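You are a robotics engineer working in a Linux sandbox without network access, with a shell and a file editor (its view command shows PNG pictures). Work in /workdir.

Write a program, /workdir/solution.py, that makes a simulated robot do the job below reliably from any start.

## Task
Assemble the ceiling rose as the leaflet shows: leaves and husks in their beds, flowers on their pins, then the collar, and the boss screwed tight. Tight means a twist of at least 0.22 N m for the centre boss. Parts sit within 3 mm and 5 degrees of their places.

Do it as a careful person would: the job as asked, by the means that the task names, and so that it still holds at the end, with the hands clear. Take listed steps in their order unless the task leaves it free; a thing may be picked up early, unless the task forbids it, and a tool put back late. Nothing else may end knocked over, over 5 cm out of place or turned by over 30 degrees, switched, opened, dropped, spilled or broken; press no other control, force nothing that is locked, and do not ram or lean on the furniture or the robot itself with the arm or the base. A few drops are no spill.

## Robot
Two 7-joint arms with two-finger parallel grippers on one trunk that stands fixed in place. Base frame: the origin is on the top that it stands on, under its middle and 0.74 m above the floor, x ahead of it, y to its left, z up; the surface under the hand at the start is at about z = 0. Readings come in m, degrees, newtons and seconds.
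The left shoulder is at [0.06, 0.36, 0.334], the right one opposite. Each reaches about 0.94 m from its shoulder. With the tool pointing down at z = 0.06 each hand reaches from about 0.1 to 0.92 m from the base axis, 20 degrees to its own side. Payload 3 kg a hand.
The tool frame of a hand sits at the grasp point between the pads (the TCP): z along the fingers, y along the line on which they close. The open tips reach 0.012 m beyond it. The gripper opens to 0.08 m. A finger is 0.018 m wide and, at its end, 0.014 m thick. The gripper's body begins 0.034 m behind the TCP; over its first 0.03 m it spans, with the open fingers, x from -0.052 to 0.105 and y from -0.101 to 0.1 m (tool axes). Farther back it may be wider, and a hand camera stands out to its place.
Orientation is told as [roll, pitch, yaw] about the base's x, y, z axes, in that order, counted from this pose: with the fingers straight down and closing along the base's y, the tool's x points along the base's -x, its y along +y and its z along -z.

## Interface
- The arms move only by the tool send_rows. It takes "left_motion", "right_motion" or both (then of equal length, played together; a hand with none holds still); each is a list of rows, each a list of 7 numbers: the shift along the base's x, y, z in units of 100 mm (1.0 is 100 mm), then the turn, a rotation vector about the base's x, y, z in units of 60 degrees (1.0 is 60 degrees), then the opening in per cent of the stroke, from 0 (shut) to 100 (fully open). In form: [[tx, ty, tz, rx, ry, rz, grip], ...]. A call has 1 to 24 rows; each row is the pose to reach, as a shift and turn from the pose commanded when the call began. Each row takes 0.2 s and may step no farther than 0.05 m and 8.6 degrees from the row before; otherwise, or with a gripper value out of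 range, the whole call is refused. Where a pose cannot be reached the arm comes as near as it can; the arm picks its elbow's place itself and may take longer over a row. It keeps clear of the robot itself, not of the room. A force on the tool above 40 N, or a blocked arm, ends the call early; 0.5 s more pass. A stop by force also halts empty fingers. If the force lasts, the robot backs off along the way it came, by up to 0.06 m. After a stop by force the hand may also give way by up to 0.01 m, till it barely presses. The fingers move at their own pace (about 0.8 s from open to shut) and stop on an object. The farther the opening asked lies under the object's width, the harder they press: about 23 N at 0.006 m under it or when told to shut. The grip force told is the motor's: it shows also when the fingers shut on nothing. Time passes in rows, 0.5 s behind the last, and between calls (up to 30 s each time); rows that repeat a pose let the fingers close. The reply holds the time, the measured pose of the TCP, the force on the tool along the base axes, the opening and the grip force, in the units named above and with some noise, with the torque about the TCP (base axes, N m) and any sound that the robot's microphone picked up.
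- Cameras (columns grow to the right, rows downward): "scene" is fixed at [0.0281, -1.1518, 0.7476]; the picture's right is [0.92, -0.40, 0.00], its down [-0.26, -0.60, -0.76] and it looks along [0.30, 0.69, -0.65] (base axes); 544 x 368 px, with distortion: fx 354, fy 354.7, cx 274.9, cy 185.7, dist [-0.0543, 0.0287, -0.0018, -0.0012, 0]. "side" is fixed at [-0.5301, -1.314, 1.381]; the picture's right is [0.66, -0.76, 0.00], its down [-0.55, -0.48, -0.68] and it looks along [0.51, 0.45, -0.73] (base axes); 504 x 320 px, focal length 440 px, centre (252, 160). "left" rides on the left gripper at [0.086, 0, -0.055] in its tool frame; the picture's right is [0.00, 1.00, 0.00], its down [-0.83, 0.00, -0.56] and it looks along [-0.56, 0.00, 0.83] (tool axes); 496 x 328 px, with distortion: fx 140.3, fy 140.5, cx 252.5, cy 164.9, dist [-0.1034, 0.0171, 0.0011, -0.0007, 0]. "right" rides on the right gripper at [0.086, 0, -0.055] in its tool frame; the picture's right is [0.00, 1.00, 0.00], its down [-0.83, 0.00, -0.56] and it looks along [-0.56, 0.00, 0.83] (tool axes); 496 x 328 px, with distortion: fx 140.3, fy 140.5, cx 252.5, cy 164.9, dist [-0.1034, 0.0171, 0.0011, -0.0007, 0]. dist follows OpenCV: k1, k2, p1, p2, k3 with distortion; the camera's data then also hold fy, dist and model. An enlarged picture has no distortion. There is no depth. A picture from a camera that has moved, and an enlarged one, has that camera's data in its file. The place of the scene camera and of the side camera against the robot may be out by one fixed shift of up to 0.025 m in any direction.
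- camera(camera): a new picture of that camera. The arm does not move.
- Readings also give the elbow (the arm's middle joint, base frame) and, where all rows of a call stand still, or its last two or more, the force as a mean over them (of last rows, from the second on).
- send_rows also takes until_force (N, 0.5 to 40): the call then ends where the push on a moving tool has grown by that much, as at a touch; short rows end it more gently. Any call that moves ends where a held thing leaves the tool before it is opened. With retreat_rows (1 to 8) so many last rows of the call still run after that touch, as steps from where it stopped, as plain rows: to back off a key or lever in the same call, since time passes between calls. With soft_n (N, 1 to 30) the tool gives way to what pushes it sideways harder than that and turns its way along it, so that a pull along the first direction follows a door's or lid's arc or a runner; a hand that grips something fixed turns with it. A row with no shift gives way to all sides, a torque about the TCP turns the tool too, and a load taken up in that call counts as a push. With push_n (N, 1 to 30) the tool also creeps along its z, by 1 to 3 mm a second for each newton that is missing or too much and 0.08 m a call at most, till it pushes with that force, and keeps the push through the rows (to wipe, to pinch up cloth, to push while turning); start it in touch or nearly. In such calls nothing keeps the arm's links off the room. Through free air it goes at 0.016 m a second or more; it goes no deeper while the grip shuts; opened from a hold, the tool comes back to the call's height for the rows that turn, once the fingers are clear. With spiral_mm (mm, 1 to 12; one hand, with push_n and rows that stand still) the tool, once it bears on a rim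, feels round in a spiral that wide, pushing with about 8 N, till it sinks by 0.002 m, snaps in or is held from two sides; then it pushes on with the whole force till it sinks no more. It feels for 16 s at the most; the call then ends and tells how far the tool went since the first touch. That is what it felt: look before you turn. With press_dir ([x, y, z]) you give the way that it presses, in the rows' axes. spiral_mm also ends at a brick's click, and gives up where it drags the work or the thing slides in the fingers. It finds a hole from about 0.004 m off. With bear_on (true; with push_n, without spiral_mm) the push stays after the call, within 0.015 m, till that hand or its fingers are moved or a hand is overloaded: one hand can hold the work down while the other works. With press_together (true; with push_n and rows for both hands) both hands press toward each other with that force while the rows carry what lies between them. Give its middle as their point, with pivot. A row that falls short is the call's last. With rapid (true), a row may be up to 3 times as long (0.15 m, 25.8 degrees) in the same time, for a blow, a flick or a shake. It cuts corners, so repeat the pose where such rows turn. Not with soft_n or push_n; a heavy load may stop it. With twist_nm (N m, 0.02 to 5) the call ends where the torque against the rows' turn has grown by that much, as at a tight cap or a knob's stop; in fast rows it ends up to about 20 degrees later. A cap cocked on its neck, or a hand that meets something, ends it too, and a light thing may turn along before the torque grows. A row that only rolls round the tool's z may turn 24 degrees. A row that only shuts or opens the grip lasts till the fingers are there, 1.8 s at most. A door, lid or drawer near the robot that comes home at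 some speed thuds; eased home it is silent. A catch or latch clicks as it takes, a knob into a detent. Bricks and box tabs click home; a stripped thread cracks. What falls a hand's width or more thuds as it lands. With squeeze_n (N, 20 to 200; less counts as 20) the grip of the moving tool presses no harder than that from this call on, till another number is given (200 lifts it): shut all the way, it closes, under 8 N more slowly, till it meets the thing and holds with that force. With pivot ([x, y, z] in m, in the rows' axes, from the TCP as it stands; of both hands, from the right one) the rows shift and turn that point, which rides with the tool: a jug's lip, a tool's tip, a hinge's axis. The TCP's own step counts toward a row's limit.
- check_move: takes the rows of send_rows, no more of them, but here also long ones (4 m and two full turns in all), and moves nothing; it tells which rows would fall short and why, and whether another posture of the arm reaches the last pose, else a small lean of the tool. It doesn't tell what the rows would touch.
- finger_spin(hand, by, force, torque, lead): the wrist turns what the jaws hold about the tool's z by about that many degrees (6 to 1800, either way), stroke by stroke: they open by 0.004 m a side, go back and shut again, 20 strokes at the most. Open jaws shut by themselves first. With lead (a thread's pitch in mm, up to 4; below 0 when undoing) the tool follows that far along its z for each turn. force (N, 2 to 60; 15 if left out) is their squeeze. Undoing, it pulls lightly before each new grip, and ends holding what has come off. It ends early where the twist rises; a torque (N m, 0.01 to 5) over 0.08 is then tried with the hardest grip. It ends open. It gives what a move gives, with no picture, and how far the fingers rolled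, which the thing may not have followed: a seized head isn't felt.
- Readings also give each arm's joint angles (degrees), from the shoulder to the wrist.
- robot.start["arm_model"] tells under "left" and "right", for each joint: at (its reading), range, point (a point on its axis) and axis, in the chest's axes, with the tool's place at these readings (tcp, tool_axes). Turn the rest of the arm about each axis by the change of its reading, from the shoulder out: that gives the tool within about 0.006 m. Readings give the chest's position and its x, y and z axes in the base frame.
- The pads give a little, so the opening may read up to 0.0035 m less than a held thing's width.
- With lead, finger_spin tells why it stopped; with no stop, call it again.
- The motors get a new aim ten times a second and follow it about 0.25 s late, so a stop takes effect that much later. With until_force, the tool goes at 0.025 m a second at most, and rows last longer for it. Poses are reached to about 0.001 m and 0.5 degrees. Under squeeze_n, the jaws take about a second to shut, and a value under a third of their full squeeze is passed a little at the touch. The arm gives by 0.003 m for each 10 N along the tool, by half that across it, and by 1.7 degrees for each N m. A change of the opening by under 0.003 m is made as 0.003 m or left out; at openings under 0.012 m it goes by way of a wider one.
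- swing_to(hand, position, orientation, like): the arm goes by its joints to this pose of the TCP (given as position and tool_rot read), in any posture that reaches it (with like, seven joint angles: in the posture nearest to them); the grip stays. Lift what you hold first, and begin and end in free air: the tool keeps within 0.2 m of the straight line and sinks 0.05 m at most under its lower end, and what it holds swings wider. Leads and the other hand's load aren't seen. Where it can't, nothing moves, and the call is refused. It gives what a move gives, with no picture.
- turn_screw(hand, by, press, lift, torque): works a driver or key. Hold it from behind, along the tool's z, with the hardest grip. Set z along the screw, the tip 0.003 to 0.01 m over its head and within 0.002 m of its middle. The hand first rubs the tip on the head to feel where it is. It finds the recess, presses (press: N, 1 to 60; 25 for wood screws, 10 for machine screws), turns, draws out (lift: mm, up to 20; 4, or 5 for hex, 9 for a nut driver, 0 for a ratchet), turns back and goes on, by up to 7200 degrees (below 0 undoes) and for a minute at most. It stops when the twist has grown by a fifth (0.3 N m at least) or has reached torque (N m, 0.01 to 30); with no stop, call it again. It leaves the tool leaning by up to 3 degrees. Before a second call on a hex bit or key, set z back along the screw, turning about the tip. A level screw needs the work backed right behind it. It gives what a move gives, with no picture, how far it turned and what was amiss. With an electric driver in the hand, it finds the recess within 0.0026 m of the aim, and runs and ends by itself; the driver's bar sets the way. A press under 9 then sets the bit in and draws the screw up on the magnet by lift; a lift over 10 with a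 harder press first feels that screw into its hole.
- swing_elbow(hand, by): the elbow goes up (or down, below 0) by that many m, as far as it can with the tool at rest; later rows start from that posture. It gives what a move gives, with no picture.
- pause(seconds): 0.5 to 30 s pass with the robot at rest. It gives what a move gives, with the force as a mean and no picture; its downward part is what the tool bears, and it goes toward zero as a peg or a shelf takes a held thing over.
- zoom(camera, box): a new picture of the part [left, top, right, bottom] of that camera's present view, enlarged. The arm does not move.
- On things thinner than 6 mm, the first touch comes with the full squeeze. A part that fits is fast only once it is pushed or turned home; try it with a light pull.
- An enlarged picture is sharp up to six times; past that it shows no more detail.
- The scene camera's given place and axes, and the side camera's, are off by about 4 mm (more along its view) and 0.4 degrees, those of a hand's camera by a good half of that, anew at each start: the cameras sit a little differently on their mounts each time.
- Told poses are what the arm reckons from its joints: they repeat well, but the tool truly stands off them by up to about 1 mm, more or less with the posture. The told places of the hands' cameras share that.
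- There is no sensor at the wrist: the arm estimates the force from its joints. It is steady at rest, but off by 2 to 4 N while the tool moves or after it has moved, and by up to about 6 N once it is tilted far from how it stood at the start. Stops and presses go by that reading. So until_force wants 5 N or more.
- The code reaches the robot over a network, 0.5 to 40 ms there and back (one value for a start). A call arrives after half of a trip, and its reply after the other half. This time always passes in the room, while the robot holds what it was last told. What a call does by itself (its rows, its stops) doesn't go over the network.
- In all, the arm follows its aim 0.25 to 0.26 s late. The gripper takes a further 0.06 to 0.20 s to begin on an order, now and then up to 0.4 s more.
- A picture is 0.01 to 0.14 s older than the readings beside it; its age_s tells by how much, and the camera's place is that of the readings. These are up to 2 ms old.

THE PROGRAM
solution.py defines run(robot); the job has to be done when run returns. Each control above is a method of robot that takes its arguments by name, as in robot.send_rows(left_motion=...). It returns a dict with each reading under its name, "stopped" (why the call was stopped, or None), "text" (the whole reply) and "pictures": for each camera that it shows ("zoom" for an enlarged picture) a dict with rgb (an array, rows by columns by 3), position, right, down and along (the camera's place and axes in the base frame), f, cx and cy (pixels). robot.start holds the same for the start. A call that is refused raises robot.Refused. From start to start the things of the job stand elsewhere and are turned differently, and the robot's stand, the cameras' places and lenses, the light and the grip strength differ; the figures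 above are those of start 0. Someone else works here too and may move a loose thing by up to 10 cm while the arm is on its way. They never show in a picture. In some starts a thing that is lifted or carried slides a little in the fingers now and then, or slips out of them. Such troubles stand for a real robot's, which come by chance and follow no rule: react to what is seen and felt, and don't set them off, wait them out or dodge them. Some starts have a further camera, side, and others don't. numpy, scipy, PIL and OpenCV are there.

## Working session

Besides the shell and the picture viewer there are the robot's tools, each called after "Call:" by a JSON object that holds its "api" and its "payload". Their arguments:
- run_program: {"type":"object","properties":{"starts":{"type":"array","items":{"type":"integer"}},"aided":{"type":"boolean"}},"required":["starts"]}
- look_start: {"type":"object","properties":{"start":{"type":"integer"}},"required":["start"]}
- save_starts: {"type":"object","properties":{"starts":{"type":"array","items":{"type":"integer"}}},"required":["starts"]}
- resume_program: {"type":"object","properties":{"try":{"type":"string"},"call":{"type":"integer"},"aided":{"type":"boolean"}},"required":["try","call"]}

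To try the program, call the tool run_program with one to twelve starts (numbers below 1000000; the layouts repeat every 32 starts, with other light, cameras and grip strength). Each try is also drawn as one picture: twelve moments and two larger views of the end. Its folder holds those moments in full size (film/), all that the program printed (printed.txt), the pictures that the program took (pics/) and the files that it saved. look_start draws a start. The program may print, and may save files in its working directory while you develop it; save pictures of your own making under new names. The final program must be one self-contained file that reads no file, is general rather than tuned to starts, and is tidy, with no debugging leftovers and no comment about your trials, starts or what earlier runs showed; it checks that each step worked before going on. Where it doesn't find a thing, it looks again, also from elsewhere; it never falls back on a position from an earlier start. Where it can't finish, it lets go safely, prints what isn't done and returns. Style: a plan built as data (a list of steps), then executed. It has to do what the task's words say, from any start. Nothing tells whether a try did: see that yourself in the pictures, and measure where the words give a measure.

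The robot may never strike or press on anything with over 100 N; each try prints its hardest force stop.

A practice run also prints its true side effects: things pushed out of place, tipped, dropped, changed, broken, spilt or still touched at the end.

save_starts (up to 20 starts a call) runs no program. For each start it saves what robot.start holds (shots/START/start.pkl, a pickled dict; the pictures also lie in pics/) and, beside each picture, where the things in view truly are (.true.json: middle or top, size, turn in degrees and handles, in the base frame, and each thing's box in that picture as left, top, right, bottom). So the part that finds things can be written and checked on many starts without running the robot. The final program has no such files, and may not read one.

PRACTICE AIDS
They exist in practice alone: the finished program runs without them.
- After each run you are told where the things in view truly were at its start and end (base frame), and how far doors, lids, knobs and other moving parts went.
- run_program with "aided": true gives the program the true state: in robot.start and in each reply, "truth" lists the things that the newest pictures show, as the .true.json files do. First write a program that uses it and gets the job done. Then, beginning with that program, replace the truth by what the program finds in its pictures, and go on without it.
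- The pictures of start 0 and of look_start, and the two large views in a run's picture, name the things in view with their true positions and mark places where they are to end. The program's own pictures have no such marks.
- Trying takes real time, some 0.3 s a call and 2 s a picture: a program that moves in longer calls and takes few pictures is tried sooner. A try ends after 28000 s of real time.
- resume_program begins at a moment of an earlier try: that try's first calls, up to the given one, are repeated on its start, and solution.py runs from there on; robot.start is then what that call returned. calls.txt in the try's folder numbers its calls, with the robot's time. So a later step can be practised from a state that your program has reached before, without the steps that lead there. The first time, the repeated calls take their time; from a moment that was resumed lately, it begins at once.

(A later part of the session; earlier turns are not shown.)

```bash
cd /workdir/dev; ls; wc -l src/*; cat build.sh; cat src/10_base.py src/20_shapes.py
```

```text
ba.py
body.py
build.sh
dv.py
ed.py
exp1.py
exp2.py
exp3.py
exp4.py
exp5.py
exp6.py
exp7.py
guard.py
kin.py
l2.py
layout.py
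lg.py
mkres.py
mont.py
montage.py
orc.py
orc2.py
plantest.py
plate_cams.pkl
platefit.py
prod.py
rec.py
refine.py
refplate.py
res.py
shapefit.py
shp.py
src
t1.py
t2.py
vt.py
  130 src/10_base.py
  140 src/20_shapes.py
  214 src/30_view.py
  119 src/40_find.py
  126 src/50_kin.py
   64 src/55_scene.py
  141 src/60_arm.py
  220 src/70_plan.py
  257 src/80_job.py
   45 src/90_run.py
 1456 total
#!/bin/bash
# build.sh [extra files appended for development]
cd /workdir/dev; cat src/*.py "$@" > ../solution.py; python -m py_compile ../solution.py && rm -rf ../__pycache__; wc -l ../solution.py
"""Assemble the ceiling rose: leaves, husks, flowers, collar and boss.

The job is a list of steps (make_plan) that run() carries out in order. Things
are found with the hand cameras by fitting their outlines to the pictures, and
the arms move along paths that are checked against all that has been seen.
Lengths are in metres and angles in degrees, unless a table says millimetres.
A pose is a 4 x 4 matrix in the base frame.
"""
from dataclasses import dataclass, field
from functools import partial
from itertools import product

import cv2
import numpy as np
from scipy.spatial import ConvexHull
from scipy.spatial.transform import Rotation

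MM = 0.001
AMPLE = 0.025


class Setback(Exception):
    """An attempt has failed in a way that another attempt may make good."""


# ------------------------------------------------------------------ geometry

def rot(axis, degrees):
    """Rotation matrices about axis 0, 1 or 2, for one angle or an array."""
    angle = np.radians(np.asarray(degrees, float))
    i, j = (axis + 1) % 3, (axis + 2) % 3
    matrix = np.zeros(angle.shape + (3, 3))
    matrix[..., axis, axis] = 1
    matrix[..., i, i] = matrix[..., j, j] = np.cos(angle)
    matrix[..., j, i] = np.sin(angle)
    matrix[..., i, j] = -np.sin(angle)
    return matrix


def frame(position=(0, 0, 0), axes=np.eye(3)):
    pose = np.eye(4)
    pose[:3, :3], pose[:3, 3] = axes, position
    return pose


def inverse(pose):
    return frame(-pose[:3, :3].T @ pose[:3, 3], pose[:3, :3].T)


def carry(pose, points):
    """Points given in a pose's own frame, in the frame that the pose is in."""
    return np.asarray(points, float) @ pose[:3, :3].T + pose[:3, 3]


def raised(pose, height):
    return frame((0, 0, height)) @ pose


def spun(pose, degrees):
    return pose @ frame(axes=rot(2, degrees))


def nudged(pose, step):
    """A pose after a step in its own axes: a shift (mm) and a turn (degrees)."""
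    return pose @ frame(step[:3] * MM, cv2.Rodrigues(np.radians(step[3:]))[0])


def step_between(pose, other):
    """The step that nudges one pose to the other."""
    change = inverse(pose) @ other
    turn = Rotation.from_matrix(change[:3, :3]).as_rotvec(degrees=True)
    return np.r_[change[:3, 3] / MM, turn]


def heading(vector):
    return np.degrees(np.arctan2(vector[1], vector[0]))


def length(vectors):
    return np.linalg.norm(vectors, axis=-1)


def unit(vectors):
    return vectors / np.maximum(length(vectors), 1e-12)[..., None]


def apart(pose, other):
    """How far two poses are from each other, seen from above."""
    return length(pose[:2, 3] - other[:2, 3])


def tilt(pose):
    return np.degrees(np.arccos(np.clip(pose[2, 2], -1, 1)))


def between(pose, other, shares):
    """Poses on the straight way from one pose to another."""
    return [nudged(pose, step_between(pose, other) * share) for share in shares]


class Solid:
    """The convex hull of some points, as a thing to keep clear of."""

    def __init__(self, points):
        self.points = np.asarray(points, float)
        faces = np.unique(ConvexHull(self.points).equations[:, :3].round(3), axis=0)
        self.normals = unit(np.concatenate([faces, faces[abs(faces[:, 2]) < 0.5] + (0, 0, 1)]))
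        self.offsets = (self.points @ self.normals.T).max(axis=0)
        self.low, self.high = self.points.min(axis=0), self.points.max(axis=0)


def clearance(balls, solids):
    """The gap, up to AMPLE, between some solids and each set of balls (x, y, z, radius)."""
    middles, radii = balls[..., :3].reshape(-1, 3), balls[..., 3].ravel()
    low, high = middles.T - radii - AMPLE, middles.T + radii + AMPLE
    gaps = np.full(len(radii), AMPLE)
    for solid in solids:
        near = np.flatnonzero(((high > solid.low[:, None]) & (low < solid.high[:, None])).all(axis=0))
        beyond = (middles[near] @ solid.normals.T - solid.offsets).max(axis=1)
        gaps[near] = np.minimum(gaps[near], beyond - radii[near])
    return gaps.reshape(balls.shape[:-1]).min(axis=-1, initial=AMPLE)


def carry_balls(poses, balls):
    """Balls given in a pose's own frame, for one pose or an array of poses."""
    poses = np.asarray(poses)
    middles = balls[:, :3] @ np.swapaxes(poses[..., :3, :3], -1, -2) + poses[..., None, :3, 3]
    return np.concatenate([middles, 0 * middles[..., :1] + balls[:, 3:]], axis=-1)


# ------------------------------------------------------------------- the kit
# A part's frame is in the middle of its underside. Its surface is a stack of
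# rings with equally many points. The tables of this section are in mm.

def blade(edge):
    """A leaf-like part from rows of x, half width, edge height, rib height."""
    edge = np.array(edge, float)
    half = np.concatenate([np.linspace(a, b, int((b[0] - a[0]) / 3) + 1, endpoint=False)
                           for a, b in zip(edge, edge[1:])] + [edge[-1:]])
    across = np.array([[1, share, 1, 1] for share in (-0.6, -0.2, 0.2, 0.6)])
    x, y, side, rib = np.concatenate([half * [1, -1, 1, 1], edge[-1] * across,
                                      half[::-1], edge[0] * across[::-1]]).T
    rings = [(0, 0 * side), (1, 0 * side), (1, side / 3), (1, side * 2 / 3), (1, side),
             (0.6, 0.3 * side + 0.7 * rib), (0, rib)]
    return np.array([np.c_[x, y * share, z] for share, z in rings]) * MM


def rosette(petals, rings):
    """A round part from rows of radius, height, and what both lose between petals."""
    angle = np.radians(np.arange(0, 360, 5.0))
    swell = np.abs(np.cos(petals * angle / 2))
    notch = 1 - swell ** 0.7
    return np.array([np.c_[(r - dr * notch) * np.cos(angle), (r - dr * notch) * np.sin(angle),
                           z - dz * notch] for r, z, dr, dz in rings]) * MM


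def turned(profile, count=72):
    """A round surface from rows of radius and height."""
    return np.array([ring(radius, height, count) for radius, height in profile])


def ring(radius, height, count=16):
    return rot(2, np.arange(count) * 360 / count) @ (radius, 0, height) * MM


def drum(radius, top):
    return np.concatenate([ring(radius, 0), ring(radius, top)])


def mirrored(half):
    """The corners of a shape, from those on one side of its x axis."""
    half = np.array(half, float)
    return np.concatenate([half * (1, -1, 1), half[::-1]]) * MM


def prism(half, top):
    return np.concatenate([mirrored([(x, y, z) for x, y in half]) for z in (0, top)])


def block(xs, ys, zs):
    return np.array(list(product(xs, ys, zs))) * MM


def crease(corners, spacing=1.5):
    """Points and directions along a closed line that is bright on its left and dark on its right."""
    return np.array([(point, unit(end - start)) for start, end in zip(corners, np.roll(corners, -1, axis=0))
                     for point in np.linspace(start, end, int(length(end - start) / MM / spacing) + 3)[1:-1]])


@dataclass(eq=False)
class Kind:
    name: str
    pink: bool
    repeats: int         # how often it looks the same in one turn
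    entry: float         # from how far over its place it has to go straight down
    grips: list          # x, turn, setback, width, height of the fingertips, and a cost
    bulk: list           # clouds of points whose hulls hold it
    surface: np.ndarray
    creases: list        # lines where its top meets a side
    holes: list


LEAF_SURFACE = blade([
    (-52.8, 7.9, 13.4, 13.7), (-46, 8.7, 13.4, 15), (-41.5, 8.2, 13.5, 17), (-36, 10.5, 13.5, 18.3),
    (-25.7, 12.1, 13.4, 18), (-21, 11.2, 13.4, 18.3), (-15, 14, 13.6, 19.8), (-5.3, 15.5, 13.4, 19),
    (0.4, 14.2, 13.6, 19.6), (5.5, 17.4, 13.5, 20.4), (15.1, 18.8, 13.6, 19.4), (20.7, 15, 13.7, 19.7),
    (26.5, 16.6, 13.7, 20), (37.7, 14.8, 13.4, 17), (42.1, 9.6, 13.3, 17), (47.1, 7.4, 13.5, 16),
    (52.8, 3, 13.3, 13.3)])
HUSK_SURFACE = blade([
    (-18.9, 3.9, 18.4, 18.4), (-13.4, 5, 18.4, 20.3), (-9.4, 4.9, 18.5, 21.3), (-3.5, 7, 18.7, 22.3),
    (5.9, 8.7, 18.8, 21.8), (10, 7.5, 18.7, 21.7), (13.5, 7.4, 18.8, 21.6), (18.9, 6.1, 18.9, 18.9)])
FLOWER_SURFACE = rosette(6, [
    (0, 0, 0, 0), (16.9, 0, 2.2, 0), (16.9, 4, 2.2, 0), (16.9, 9, 2.2, 0), (16.8, 12.2, 1.9, 0.5),
    (15.7, 14.6, 1.1, 2.7), (13.9, 16.2, 1.5, 2.8), (7.9, 17, 1, 2.1), (0, 15.6, 0, 0)])
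COLLAR_SURFACE = rosette(12, [
    (0, 0, 0, 0), (43.6, 0, 5.4, 0), (43.6, 5.7, 5.4, 0), (40, 7, 6, 2), (20, 7, 0, 2),
    (20, 13, 0, 0), (20, 19, 0, 0), (19.9, 26, 0, 0), (0, 26, 0, 0)])
BOSS_SURFACE = turned([
    (0, 0), (17, 0), (17, 6), (17, 12), (17, 18.5), (19, 18.5), (19, 23), (15, 23), (15, 27),
    (14.5, 31.5), (10.9, 39.2), (4, 45), (2.2, 48.8), (0, 48.8)])

LEAF = Kind("leaf", pink=False, repeats=1, entry=25,
            grips=[(14, turn, 0, 38, 7, 0) for turn in (0, 180)],
            bulk=[prism([(-53, 8), (14.4, 19), (38, 15), (53, 3)], 19)],
            surface=LEAF_SURFACE, creases=[crease(LEAF_SURFACE[4])], holes=[])
HUSK = Kind("husk", pink=True, repeats=1, entry=25,
            grips=[(x, turn, 0, 19, 7, cost) for x, cost in ((10, 0), (13, 1)) for turn in (0, 180)]
            + [(0, turn, 0, 38, 10, 3) for turn in (90, 270)],
            bulk=[prism([(-19, 4), (8, 9.5), (19, 6)], 22)],
            surface=HUSK_SURFACE, creases=[crease(HUSK_SURFACE[4])], holes=[])
FLOWER = Kind("flower", pink=False, repeats=6, entry=25,
              grips=[(0, turn, back, 33, tips, cost + turn % 60 / 30) for turn in range(0, 360, 30)
                     for back, tips, cost in ((0, 3.5, 0), (0, 7, 1), (3, 10, 3))],
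              bulk=[drum(17, 17)],
              surface=FLOWER_SURFACE, creases=[], holes=[crease(ring(3.5, 15.8, 48)[::-1])])
COLLAR = Kind("collar", pink=True, repeats=12, entry=50,
              grips=[(0, turn, 0, 39, 10, 0) for turn in range(0, 360, 30)],
              bulk=[drum(44, 7), drum(20, 26)],
              surface=COLLAR_SURFACE, creases=[crease(COLLAR_SURFACE[-2], 3)],
              holes=[crease(ring(5.65, 26, 48)[::-1])])
BOSS = Kind("boss", pink=False, repeats=12, entry=20,
            grips=[(0, turn, 0, 37, 9, 0) for turn in range(0, 360, 30)],
            bulk=[drum(19, 23), drum(15, 49)],
            surface=BOSS_SURFACE, creases=[], holes=[])
KINDS = (LEAF, HUSK, FLOWER, COLLAR, BOSS)

# The backplate's frame lies on the table, with x along a leaf's bed.
PLATE_RADIUS, FLOOR, RIM_TOP, HUB_TOP, STUD_TOP, PIN_RADIUS = 156, 21, 26.3, 41, 82.5, 123
BED_WALLS = {0: [(24.97, 11.15), (96.41, 22.97), (121.23, 18.85), (139.17, 4.6)],
             30: [(56.03, 7.25), (87.3, 13.62), (102.04, 8.96)]}
SECTORS = range(0, 360, 60)
PINS = ring(PIN_RADIUS, 0, 12)[1::2]
PLATE_DISC = drum(PLATE_RADIUS + 2, FLOOR)
PLATE_HUB = [drum(22, HUB_TOP), drum(5, STUD_TOP)]
PLATE_TRIM = [drum(3, 39) + pin for pin in PINS] + [
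    prism(wall, RIM_TOP) @ rot(2, turn + sector).T for turn, wall in BED_WALLS.items() for sector in SECTORS]
OUTER_FEET = np.concatenate([crease(mirrored([(x, y, FLOOR) for x, y in wall]) @ rot(2, turn + sector).T, 4)
                             for turn, wall in BED_WALLS.items() for sector in SECTORS])
INNER_FEET = np.stack([OUTER_FEET[:, 0] + OUTER_FEET[:, 1] @ rot(2, -90) * 2.9 * MM, -OUTER_FEET[:, 1]], axis=1)
PLATE_SURFACE = turned([(0, 0), (PLATE_RADIUS, 0), (PLATE_RADIUS, 15.3), (152.6, FLOOR), (0, FLOOR)], 180)
PIN_SURFACE = turned([(0, FLOOR), (3, FLOOR), (3, 26), (3, 31), (3, 36), (1.5, 39), (0, 39)], 8)
THREAD_PITCH = 1.5

# The leaflet's frame is in the middle of its foot. It leans on a stand in front of the wall.
LEAFLET = mirrored([(0, 210, 2), (148, 210, 259)])
LEAFLET_RIM = crease(LEAFLET, 5)
BACKDROP = [np.concatenate([LEAFLET, block((0, 200), (-210, 210), (0,))]),
            block((205, 900), (-2000, 2000), (0, 1500))]
```

```bash
cd /workdir/dev; cat src/30_view.py
```

```text
# ------------------------------------------------------------------ pictures

TINT = np.float32([1, -1.67, 0.67])
DARK = 8


class View:
    """An enlarged picture of a hand camera, with the camera's pose.

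    Its tint is a mix of colours that light and shadow hardly change. It is high
    on pink plaster and low on gold, with wood and white plaster between them.
    """

    def __init__(self, picture, mount):
        self.told = frame(picture["position"], np.c_[picture["right"], picture["down"], picture["along"]])
        self.pose = nudged(self.told, mount)
        self.focal, self.centre = picture["f"], np.array([picture["cx"], picture["cy"]])
        self.colours = rgb = cv2.GaussianBlur(picture["rgb"].astype(np.float32), (0, 0), 0.7) + 3
        self.shape = rgb.shape[:2]
        self.light, self.blue = np.log(rgb.sum(axis=2)), np.log(rgb[..., 2])
        self.tint = np.log(rgb) @ TINT
        self.hidden = np.zeros(self.shape, np.uint8)    # where other things are in the way
        self.gold = np.zeros(self.shape, np.uint8)      # where the bare plate should show

    def project(self, points):
        seen = carry(inverse(self.pose), points)
        return self.centre + self.focal * seen[..., :2] / np.maximum(seen[..., 2:], 0.01)

    def ground(self, pixels, height=0.0):
        """The points at some height that pixels show."""
        rays = ((pixels - self.centre) / self.focal) @ self.pose[:3, :2].T + self.pose[:3, 2]
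        return self.pose[:3, 3] + rays * (height - self.pose[2, 3]) / np.minimum(rays[..., 2:], -0.01)

    def pixel_size(self, point):
        """How many mm a pixel spans at a point."""
        return max(carry(inverse(self.pose), point)[2], 0.05) / self.focal / MM

    def fill(self, polygons):
        mask = np.zeros(self.shape, np.uint8)
        for polygon in polygons:
            cv2.fillConvexPoly(mask, np.round(polygon * 16).astype(np.int32), 1, cv2.LINE_8, 4)
        return mask

    def cover(self, clouds):
        """The mask of the hulls of some clouds of points."""
        return self.fill(cv2.convexHull(np.float32(self.project(points))) for points in clouds)

    def drops(self, blur):
        """How steeply light and tint fall along u and v, such that a plain edge gives about 1."""
        level = cv2.GaussianBlur(self.colours, (0, 0), blur + 4) + DARK
        slopes = np.gradient(cv2.GaussianBlur(self.colours, (0, 0), blur), axis=(1, 0))
        mix = -2.5 * np.hypot(blur, 1) * np.array([(1.1, 1.1, 1.1), TINT / 0.15])
        return np.dstack([cv2.transform(slope / level, mix) for slope in slopes])


def sample(image, pixels, outside=0):
    """An image's values at pixel places of any array shape."""
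    places = np.asarray(pixels, np.float32)
    flat = places.reshape(-1, 2)
    padded = np.resize(flat, (len(flat) // 1024 + 1, 1024, 2))
    values = cv2.remap(image.astype(np.float32, copy=False), padded, None, cv2.INTER_LINEAR,
                       borderValue=(outside,) * 4)
    return values.reshape((-1,) + image.shape[2:])[:len(flat)].reshape(places.shape[:-1] + image.shape[2:])


def morph(image, operation, pixels):
    side = int(pixels / 2) * 2 + 1
    return cv2.morphologyEx(image, operation, cv2.getStructuringElement(cv2.MORPH_ELLIPSE, (side, side)))


# ------------------------------------------------ fitting shapes to pictures
# The edges that a thing should show are rows of x, y, z in its own frame, the
# edge's normal in the picture, and what falls along that normal.

LIGHT_FALLS, TINT_FALLS, ANY_CHANGE = range(3)
OTHER_WAY = (1, 1, 1, -1, -1, 1)


def edge_rows(points, runs, change):
    return np.c_[points, unit(runs[:, ::-1] * (-1, 1)), np.full(len(points), change)]


def crease_edges(view, pose, line, change=LIGHT_FALLS):
    ends = view.project(carry(pose, [line[:, 0], line[:, 0] + line[:, 1] * MM]))
    return edge_rows(line[:, 0], ends[1] - ends[0], change)


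def outline_edges(view, pose, surface, change):
    """The edges where a surface turns away from the camera, with nothing of it behind them."""
    grid = view.project(carry(pose, surface))
    ahead = np.roll(grid, -1, axis=1)
    quads = np.stack([grid[:-1], ahead[:-1], ahead[1:], grid[1:]], axis=2)
    a, b = quads[:, :, 2] - quads[:, :, 0], quads[:, :, 3] - quads[:, :, 1]
    facing = (a[..., 0] * b[..., 1] < a[..., 1] * b[..., 0]).astype(int)
    around, upward = facing[1:] - facing[:-1], np.roll(facing, 1, axis=1) - facing
    points = np.concatenate([(surface + np.roll(surface, -1, axis=1))[1:-1][around != 0],
                             (surface[1:] + surface[:-1])[upward != 0]]) / 2
    runs = np.concatenate([((ahead - grid)[1:-1] * around[..., None])[around != 0],
                           ((grid[1:] - grid[:-1]) * upward[..., None])[upward != 0]])
    edges = edge_rows(points, runs, change)
    beyond = view.project(carry(pose, points)) + 2 * edges[:, 3:5]
    return edges[sample(view.fill(quads[facing > 0]), beyond) < 0.5]


def part_edges(kind, view, pose):
    return np.concatenate([outline_edges(view, pose, kind.surface, ANY_CHANGE),
                           *[crease_edges(view, pose, line, ANY_CHANGE) for line in kind.creases],
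                           *[crease_edges(view, pose, line) for line in kind.holes]])


def held_edges(kind, offset, gap, view, pose):
    """A part's edges in a frame between the fingers, in which the part has the pose offset."""
    edges = part_edges(kind, view, pose @ offset)
    edges[:, :3] = carry(offset, edges[:, :3])
    return edges[(abs(edges[:, 1]) < gap / 2 + 2 * MM) | (edges[:, 0] > 12 * MM)]


def wall_edges(view, pose, feet, height):
    """The tops and feet of those walls that face the camera: they look dark."""
    sight = unit(carry(inverse(pose), view.pose[:3, 3]) - feet[:, 0])
    feet = feet[np.cross(sight, feet[:, 1])[:, 2] > 0.2]
    rise = np.array([0, 0, height / 2 * MM, 0, 0, 0])
    middles = crease_edges(view, pose, feet) + rise
    halves = view.project(carry(pose, feet[:, 0])) - view.project(carry(pose, middles[:, :3]))
    blurred = rise * np.maximum(1.4 / abs((halves * middles[:, 3:5]).sum(axis=1, keepdims=True)), 1)
    return np.concatenate([middles + blurred, (middles - blurred) * OTHER_WAY])


def plate_edges(view, pose):
    return np.concatenate([
        wall_edges(view, pose, OUTER_FEET, RIM_TOP - FLOOR), wall_edges(view, pose, INNER_FEET, 2.8),
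        outline_edges(view, pose, PLATE_SURFACE, TINT_FALLS) * OTHER_WAY,
        *[outline_edges(view, pose, PIN_SURFACE + pin, ANY_CHANGE) for pin in PINS]])


def leaflet_edges(view, pose):
    return crease_edges(view, pose, LEAFLET_RIM)


def in_sight(view, model, pose):
    """The edges of a model that nothing hides, and their pixels."""
    edges = model(view, pose)
    pixels = view.project(carry(pose, edges[:, :3]))
    shown = sample(view.hidden, pixels, outside=1) < 0.5
    return edges[shown], pixels[shown]


def contrast(drops, edges, pixels):
    """How plainly the picture shows each edge at some pixels."""
    slopes = sample(drops, pixels)
    light, tint = np.moveaxis(slopes[..., :2] * edges[:, 3:4] + slopes[..., 2:] * edges[:, 4:5], -1, 0)
    return np.choose(edges[:, 5].astype(int), [light, tint, np.hypot(light, 0.6 * tint) - 0.2])


def trace(view, model, pose, reach):
    """Find a model's edges within reach (mm) of where they should be.

    Gives the edges found, their pixels, and their share of those in sight.
    """
    edges, pixels = in_sight(view, model, pose)
    offsets = np.linspace(-1, 1, 41) * max(reach / view.pixel_size(pose[:3, 3]), 1.5)
    profiles = contrast(view.drops(0.7), edges, pixels + offsets[:, None, None] * edges[:, 3:5])
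    peaks = profiles.argmax(axis=0)
    found = (peaks > 0) & (peaks < len(offsets) - 1) & (profiles.max(axis=0) > 0.35)
    pixels += offsets[peaks, None] * edges[:, 3:5]
    return edges[found], pixels[found], found.sum() / max(len(found), 30)


def misses(view, pose, edges, pixels):
    """How far (mm) the edges of a thing in some pose lie from their pixels."""
    offsets = view.project(carry(pose, edges[:, :3])) - pixels
    return (offsets * edges[:, 3:5]).sum(axis=1) * view.pixel_size(pose[:3, 3])


def least_misses(misses_after, step, slack, tolerance):
    """The step that leaves the least misses, with little heed to those beyond the tolerance.

    The slack tells how large each number of the step is expected to be.
    """
    stiffness = np.maximum(slack, 1e-3) ** -2.0
    for _ in range(4):
        miss = misses_after(step)
        rates = np.array([misses_after(step + probe) - miss for probe in 0.01 * np.eye(len(step))]) / 0.01
        weights = 400 / (len(miss) + 20) / (1 + (miss / tolerance) ** 2)
        step = step - np.linalg.solve(rates * weights @ rates.T + np.diag(stiffness),
                                      rates @ (weights * miss) + stiffness * step)
    return step


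def search(view, model, guesses, spread, grain):
    """The best of some poses, each shifted by up to spread along its own axes (mm)."""
    shifts = np.array(list(product(*[np.arange(-(span // grain), span // grain + 1) * grain for span in spread])))
    drops = view.drops(max(0.5 * grain / view.pixel_size(guesses[0][:3, 3]), 0.7))
    found = []
    for guess in guesses:
        edges = in_sight(view, model, guess)[0]
        plain = contrast(drops, edges, view.project(carry(guess, edges[:, :3] + shifts[:, None] * MM)))
        scores = (plain / (1 + abs(plain))).sum(axis=1) / max(len(edges), 30)
        found.append((scores.max(), guess @ frame(shifts[scores.argmax()] * MM)))
    return max(found, key=lambda entry: entry[0])[1]


def fit(view, model, pose, slack, expected=None, reaches=(2.5, 1.5, 0.8)):
    """Refine a pose. Also gives the share of the model's edges that the picture bears out."""
    expected = pose if expected is None else expected
    step = step_between(expected, pose)
    for reach in reaches:
        edges, pixels, _ = trace(view, model, pose, reach)
        step = least_misses(lambda trial: misses(view, nudged(expected, trial), edges, pixels),
                            step, slack, reach / 3)
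        pose = nudged(expected, step)
    return pose, trace(view, model, pose, reaches[-1])[2]
```

```bash
cd /workdir/dev; cat src/40_find.py src/50_kin.py src/55_scene.py
```

```text
# ------------------------------------------------------------ finding things

LYING_FLAT = (20, 20, 0, 0, 0, 20)    # the slack of a thing on the table


def patches(view, mask, height):
    """The borders of a mask's patches: in pixels, and seen from above at some height."""
    for border in cv2.findContours(mask, cv2.RETR_EXTERNAL, cv2.CHAIN_APPROX_NONE)[0]:
        yield border[:, 0], np.float32(view.ground(border[:, 0], height)[:, :2])


def spot_plate(view):
    """Roughly where the middle of the gold disc is, or None."""
    gold = (view.tint < np.percentile(view.tint, 65) - 0.2) & (view.light > np.percentile(view.light, 20))
    best, votes = None, 60
    for _, border in patches(view, morph(np.uint8(gold), cv2.MORPH_OPEN, 5), FLOOR * MM):
        inward = unit(np.roll(border, 8, axis=0) - np.roll(border, -8, axis=0))[:, ::-1] * (1, -1)
        for middle in (border + inward * PLATE_RADIUS * MM)[::2]:
            on_rim = abs(length(border - middle) / MM - PLATE_RADIUS) < 7
            if on_rim.sum() > votes:
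                rim = np.float64(border[on_rim])
                circle = np.linalg.lstsq(np.c_[2 * rim, np.ones(len(rim))], length(rim) ** 2, rcond=None)[0]
                best, votes = np.r_[circle[:2], 0], on_rim.sum()
    return best


def find_plate(view, guess, spread, turn):
    """The plate's pose within spread (mm) and turn of a guess, or None."""
    guesses = [spun(guess, angle) for angle in np.arange(-turn, turn + 0.5)]
    pose = search(view, plate_edges, guesses, (spread, spread, 0), 1.5)
    pose, share = fit(view, plate_edges, pose, (spread, spread, 0, 0, 0, turn), guess, reaches=(1.5, 1, 0.8))
    return pose if share > 0.55 else None


def find_leaflet(view, plate):
    """The pose of the leaflet, which stands behind the plate, or None."""
    guess = frame(plate[:3, 3] * (1, 1, 0) + (0.23, 0, 0))
    pose = search(view, leaflet_edges, [guess], (72, 72, 0), 8)
    pose, share = fit(view, leaflet_edges, pose, LYING_FLAT, reaches=(12, 8, 4))
    return pose if share > 0.55 else None


def true_mount(views, plate):
    """The step from a camera's told pose to its true one, from its views of the plate.

    Gives that step and the plate's pose.
    """
    sightings = []
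    for view in views:
        pose = find_plate(view, plate, 9, 2)
        if pose is not None:
            pose = fit(view, plate_edges, pose, (9, 9, 4, 0.5, 0.5, 9), reaches=(1.5, 1, 0.8))[0]
            sightings.append((view, trace(view, plate_edges, pose, 0.8)[:2]))
    if len(sightings) < 3:
        raise Setback("too few views of the plate to check a camera's mount")

    def misses_after(step):
        pose = nudged(plate, step[6:])
        return np.concatenate([misses(view, view.pose @ inverse(nudged(view.told, step[:6])) @ pose, *seen)
                               for view, seen in sightings])

    step = np.zeros(12)
    for tolerance in (9, 1, 0.3):
        step = least_misses(misses_after, step, (5, 5, 5, 0.5, 0.5, 0.5) + LYING_FLAT, tolerance)
    return step[:6], nudged(plate, step[6:])


def identify(view, border, pink):
    """The part that a patch on the table is, or None."""
    middle, size, angle = cv2.minAreaRect(border / MM)
    angle += 90 * (size[1] > size[0])
    best, best_share = None, 0.55
    for kind in KINDS:
        extent = np.ptp(kind.surface, axis=(0, 1)) / MM
        excess = np.sort(size)[::-1] - extent[:2]
        if kind.pink != pink or excess.min() < -9 or excess.max() > 0.7 * extent[2] + 5:
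            continue
        turns = (-8, 0, 8, 172, 180, 188) if kind.repeats == 1 else np.arange(6) * 60 / kind.repeats
        guesses = [frame(np.r_[middle, 0] * MM, rot(2, angle + turn)) for turn in turns]
        model = partial(part_edges, kind)
        pose, share = fit(view, model, search(view, model, guesses, (9, 9, 0), 1.5), LYING_FLAT)
        if share > best_share:
            best, best_share = Part(kind, pose), share
    return best


def find_parts(view):
    """The parts that lie on the table in full view."""
    size = view.pixel_size(view.ground(np.array(view.shape[::-1]) / 2))
    free = view.hidden == 0
    if not free.any():
        return []
    wood = cv2.morphologyEx(cv2.GaussianBlur(view.blue, (0, 0), 2 / size), cv2.MORPH_OPEN,
                            np.ones((int(55 / size),) * 2))
    pink = cv2.GaussianBlur(view.tint, (0, 0), 0.7 / size) > np.median(view.tint[free]) + 0.14
    white = (view.blue > wood + 0.7) & ~pink
    inside = np.pad(np.ones(np.subtract(view.shape, 4), bool), 2)
    parts = []
    for mask, is_pink in ((pink, True), (white, False)):
        for pixels, border in patches(view, morph(np.uint8(mask & free), cv2.MORPH_OPEN, 6 / size), 0.012):
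            enclosed = cv2.fillPoly(np.zeros(view.shape, np.uint8), [pixels], 1) > 0
            bright = np.percentile((view.blue - wood)[enclosed], 70) > 0.6
            if bright and inside[enclosed].all() and mask[enclosed].mean() > 0.83:
                parts.append(identify(view, border, is_pink))
    return [part for part in parts if part]


def find_in_hand(view, tool, load, gap):
    """The pose of a held part in the tool's frame, or None."""
    held = tool @ load.pose
    ahead = unit(np.cross(held[:3, 2], tool[:3, 1]))
    hinge = frame(carry(tool, (0, 0, 6 * MM)), np.c_[ahead, -tool[:3, 1], np.cross(tool[:3, 1], ahead)])
    offset = inverse(hinge) @ held
    model = partial(held_edges, load.kind, offset, gap)
    pose = search(view, model, [spun(hinge, turn) for turn in range(-15, 16, 3)], (3, 1, 0), 1)
    pose, share = fit(view, model, pose, (3, 1, 1, 0.5, 2, 8), hinge, reaches=(2, 1.2, 0.6))
    return inverse(tool) @ pose @ offset if share > 0.3 else None


# ------------------------------------------------------------ the robot's body

SIDES = ("left", "right")
SHOULDER = {"left": np.array([0.06, 0.36, 0.334]), "right": np.array([0.06, -0.36, 0.334])}
JOINT_SIGN = {"left": np.array([-1, 1, -1, 1, -1, 1, -1]), "right": np.ones(7)}
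JOINT_MIN = np.array([-164, -99, -164, 38, -164, -33, -209])
JOINT_MAX = np.array([164, 99, 164, 174, 164, 140, 119])
LINK_END = np.array([(0, 0, 0), (0, 0, 0), (0.0825, 0, 0.316), (-0.0825, 0, 0.384),
                     (0, 0, 0), (-0.088, 0, 0), (0, 0, 0.207)])
POINTING_DOWN = np.diag([-1.0, 1.0, -1.0])
CAMERA = frame((0.0855, 0, -0.055), rot(1, -34.2) @ rot(2, 90))    # in the tool's frame
FULL_OPENING = 0.08


def ball_table(rows):
    return np.array([(*middle, radius) for first, last, radius, count in rows
                     for middle in np.linspace(first, last, count)]) * MM


# Balls that stand for the links. Each row gives the first and the last middle
# (mm, from the link's end), the radius and the count.
LINK_BALLS = [ball_table(rows) for rows in (
    [((0, 0, -190), (0, -15, -90), 58, 3), ((0, -35, -40), (0, -70, 0), 60, 2)],
    [((0, 15, 0), (0, 70, 0), 60, 2), ((0, 40, 60), (0, 0, 130), 60, 2), ((0, 0, 185), (0, 0, 240), 57, 2)],
    [((-50, 25, -40), (0, 55, 0), 57, 2)],
    [((82, 0, -384), (82, -55, -384), 56, 2), ((32, -25, -344), (0, 0, -284), 57, 2)],
    [((0, 0, -235), (0, 10, -200), 56, 2), ((0, 60, -150), (0, 85, -60), 38, 3), ((0, 78, 0), (0, 35, 0), 53, 2)],
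    [((88, -5, 0), (43, 0, 0), 47, 2), ((0, 0, -45), (0, 0, 25), 47, 3)],
    [((0, 0, -135), (0, 45, -130), 44, 2)])]
HAND_BALLS = ball_table([
    ((0, -78, -62), (0, 78, -62), 26, 9), ((0, -75, -85), (0, 75, -85), 31, 6),
    ((89, 0, -64), (89, 0, -64), 23, 1), ((62, 0, -76), (42, 0, -85), 12, 2),
    *[((x, -96, -39), (x, 96, -39), 5, 17) for x in (-14, 0, 14)],
    *[((x, -14, z), (x, 14, z), 4, 3) for x, z in ((-34, -50), (-48, -50), (-48, -65), (-48, -80))]])
FINGER_BALLS = ball_table([
    *[((x, y, -4), (x, y, 9.5), 2, 4) for x in (-7, 0, 7) for y in (2, 12)],
    ((0, 13, -13), (0, 17, -26), 10, 2)])
# What the hand hides from its camera.
FINGER = np.concatenate([block((-10, 10), (0, 15), (12,)), block((-12, 12), (0, 28), (-20, -40))])
PALM = block((0, 20), (-105, 105), (-33, -50))


def chain(side, joints):
    """The axes and end points of the seven links, for an array of postures."""
    angles = np.asarray(joints, float) * JOINT_SIGN[side]
    axes, ends = [np.eye(3)], [SHOULDER[side]]
    for link in range(7):
        axes.append(axes[-1] @ rot(1 if link % 2 else 2, angles[..., link]))
        ends.append(ends[-1] + axes[-1] @ LINK_END[link])
    return np.stack(axes[1:], axis=-3), np.stack(ends[1:], axis=-2)


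def link_poses(side, joints):
    """The poses of the seven links; the last is the tool's."""
    axes, ends = chain(side, joints)
    poses = np.tile(np.eye(4), axes.shape[:-2] + (1, 1))
    poses[..., :3, :3], poses[..., :3, 3] = axes, ends
    return np.moveaxis(poses, -3, 0)


def arm_balls(poses, links=range(7)):
    return np.concatenate([carry_balls(poses[link], LINK_BALLS[link]) for link in links], axis=-2)


def finger_balls(opening):
    finger = FINGER_BALLS + (0, opening / 2, 0, 0)
    return np.concatenate([finger, finger * (1, -1, 1, 1)])


def joint_room(joints):
    """Degrees left to the nearest end of a joint's range."""
    return np.minimum(joints - JOINT_MIN, JOINT_MAX - joints).min(axis=-1)


def strain(joints):
    """How awkward postures are: twisted, or near the end of a joint's range."""
    twist = (joints - (0, 20, 0, 120, 0, 60, -45)) / (120, 90, 50, 90, 80, 90, 200)
    return (twist ** 2).sum(axis=-1) + 8 / np.maximum(joint_room(joints), 1)


def postures(side, pose):
    """All postures that reach a tool pose, sampled along the last joint's range."""
    sign = JOINT_SIGN[side]
    q7 = np.arange(JOINT_MIN[6] + 3, JOINT_MAX[6] - 2, 2.0) * sign[6]
    hand = pose[:3, :3] @ rot(2, -q7)
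    to_wrist = carry(pose, -LINK_END[6]) - hand @ LINK_END[5] - SHOULDER[side]
    upper, fore = length(LINK_END[2:4])
    crook = np.arcsin(LINK_END[2, 0] / upper) + np.arcsin(LINK_END[2, 0] / fore)
    seen = np.einsum("nji,nj->ni", hand, to_wrist)
    found = []
    with np.errstate(invalid="ignore"):
        elbow = np.arccos((upper ** 2 + fore ** 2 - length(to_wrist) ** 2) / (2 * upper * fore))
        q4 = 180 - np.degrees(elbow - crook)
        span = rot(1, -q4) @ LINK_END[2] + LINK_END[3]
        spread = np.arccos(span[:, 2] / np.hypot(seen[:, 0], seen[:, 2]))
        for wrist, shoulder in product((1, -1), repeat=2):
            q6 = (np.degrees(np.arctan2(-seen[:, 0], seen[:, 2]) + wrist * spread) + 90) % 360 - 90
            turned = np.einsum("nij,nj->ni", rot(1, q6), seen) / span[:, :1]
            q5 = np.degrees(np.arctan2(-turned[:, 1], turned[:, 0]))
            arm = hand @ rot(1, -q6) @ rot(2, -q5) @ rot(1, -q4)
            q1 = heading(shoulder * arm[:, :2, 2].T)
            q2 = shoulder * np.degrees(np.arccos(arm[:, 2, 2]))
            q3 = heading(shoulder * (arm[:, 2, :2] * (-1, 1)).T)
            found.append(np.stack([q1, q2, q3, q4, q5, q6, q7], axis=1) * sign)
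        found = np.concatenate(found)
        return found[joint_room(found) > 2]


def follow(side, joints, pose):
    """The postures that an array of postures passes into on a short way to a pose."""
    joints = np.array(joints, float)
    for _ in range(8):
        axes, ends = chain(side, joints)
        turn = Rotation.from_matrix(pose[:3, :3] @ np.swapaxes(axes[:, 6], 1, 2)).as_rotvec()
        miss = np.c_[pose[:3, 3] - ends[:, 6], turn / 4]
        if length(miss).max() < 0.3 * MM:
            break
        pivots = np.where(np.arange(7)[:, None] % 2, axes[..., 1], axes[..., 2])
        starts = ends - np.einsum("nlij,lj->nli", axes, LINK_END)
        rates = np.concatenate([np.cross(pivots, ends[:, 6:] - starts), pivots / 4], axis=2)
        stride = miss * np.minimum(1, 0.04 / np.maximum(length(miss), 1e-9))[:, None]
        stiff = np.swapaxes(rates, 1, 2) @ rates + 1e-5 * np.eye(6)
        joints += np.degrees(rates @ np.linalg.solve(stiff, stride[..., None]))[..., 0] * JOINT_SIGN[side]
    return joints, length(miss) < 2 * MM


# ----------------------------------------------------------------- the scene

@dataclass(eq=False)
class Part:
    kind: Kind
    pose: np.ndarray

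    def bulk(self):
        return [carry(self.pose, points) for points in self.kind.bulk]

    def skin(self):
        """Balls along the part's foot."""
        points = carry(self.pose, self.kind.surface[1, ::3])
        return np.c_[points, np.full(len(points), 3 * MM)]


@dataclass(eq=False)
class Place:
    """Where a part belongs on the plate."""
    kind: Kind
    offset: np.ndarray


# What the robot keeps its hands away from: the arms' feet and the pole between them.
ROBOT_STAND = [Solid(points) for points in (
    *[drum(90, 150) + SHOULDER[side] * (1, 1, 0) for side in SIDES],
    *[block((-190, -30), (-105, 105), (0, 120)) + SHOULDER[side] * (1, 1, 0) for side in SIDES],
    *[block((-190, 15), (-105, 105), (0, 25)) + SHOULDER[side] * (1, 1, 0) for side in SIDES],
    np.concatenate([block((-60, 0), (-25, 25), (110,)), block((-200, -100), (-25, 25), (900,))]),
    drum(56, 70), block((-70, 80), (-29, 29), (55, 118)))]
TABLE = block((-1500, 1500), (-1500, 1500), (-500, 0))
# From the plate: what else stands on the bench, low at first and then taller.
NEIGHBOURS = [block((-500, 500), (550, 1500), (0, 40)), block((-500, 500), (630, 1500), (0, 300))]
UNSEEN_BACKDROP = [block((450, 1500), (-1500, 1500), (0, 280)), block((690, 1500), (-1500, 1500), (0, 1500))]


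@dataclass
class Scene:
    """What is known of the table."""
    plate: np.ndarray = None
    leaflet: np.ndarray = None
    loose: list = field(default_factory=list)     # parts that wait
    filled: list = field(default_factory=list)    # places that hold their part

    def forget(self, part):
        self.loose = [other for other in self.loose if other is not part]

    def in_work_area(self, pose):
        return -0.65 < pose[1, 3] - self.plate[1, 3] < 0.58

    def on_plate(self):
        """Clouds of points for all that stands up from the plate."""
        return ([carry(self.plate, points) for points in PLATE_HUB]
                + [carry(self.plate @ place.offset, points) for place in self.filled for points in place.kind.bulk])

    def solids(self, without=None):
        clouds = [TABLE] + [points for part in self.loose if part is not without for points in part.bulk()]
        clouds += UNSEEN_BACKDROP if self.leaflet is None else [carry(self.leaflet, points) for points in BACKDROP]
        if self.plate is not None:
            clouds += [carry(self.plate, points) for points in [PLATE_DISC] + PLATE_TRIM] + self.on_plate()
            clouds += [points + self.plate[:3, 3] for points in NEIGHBOURS]
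        return [Solid(points) for points in clouds]
```

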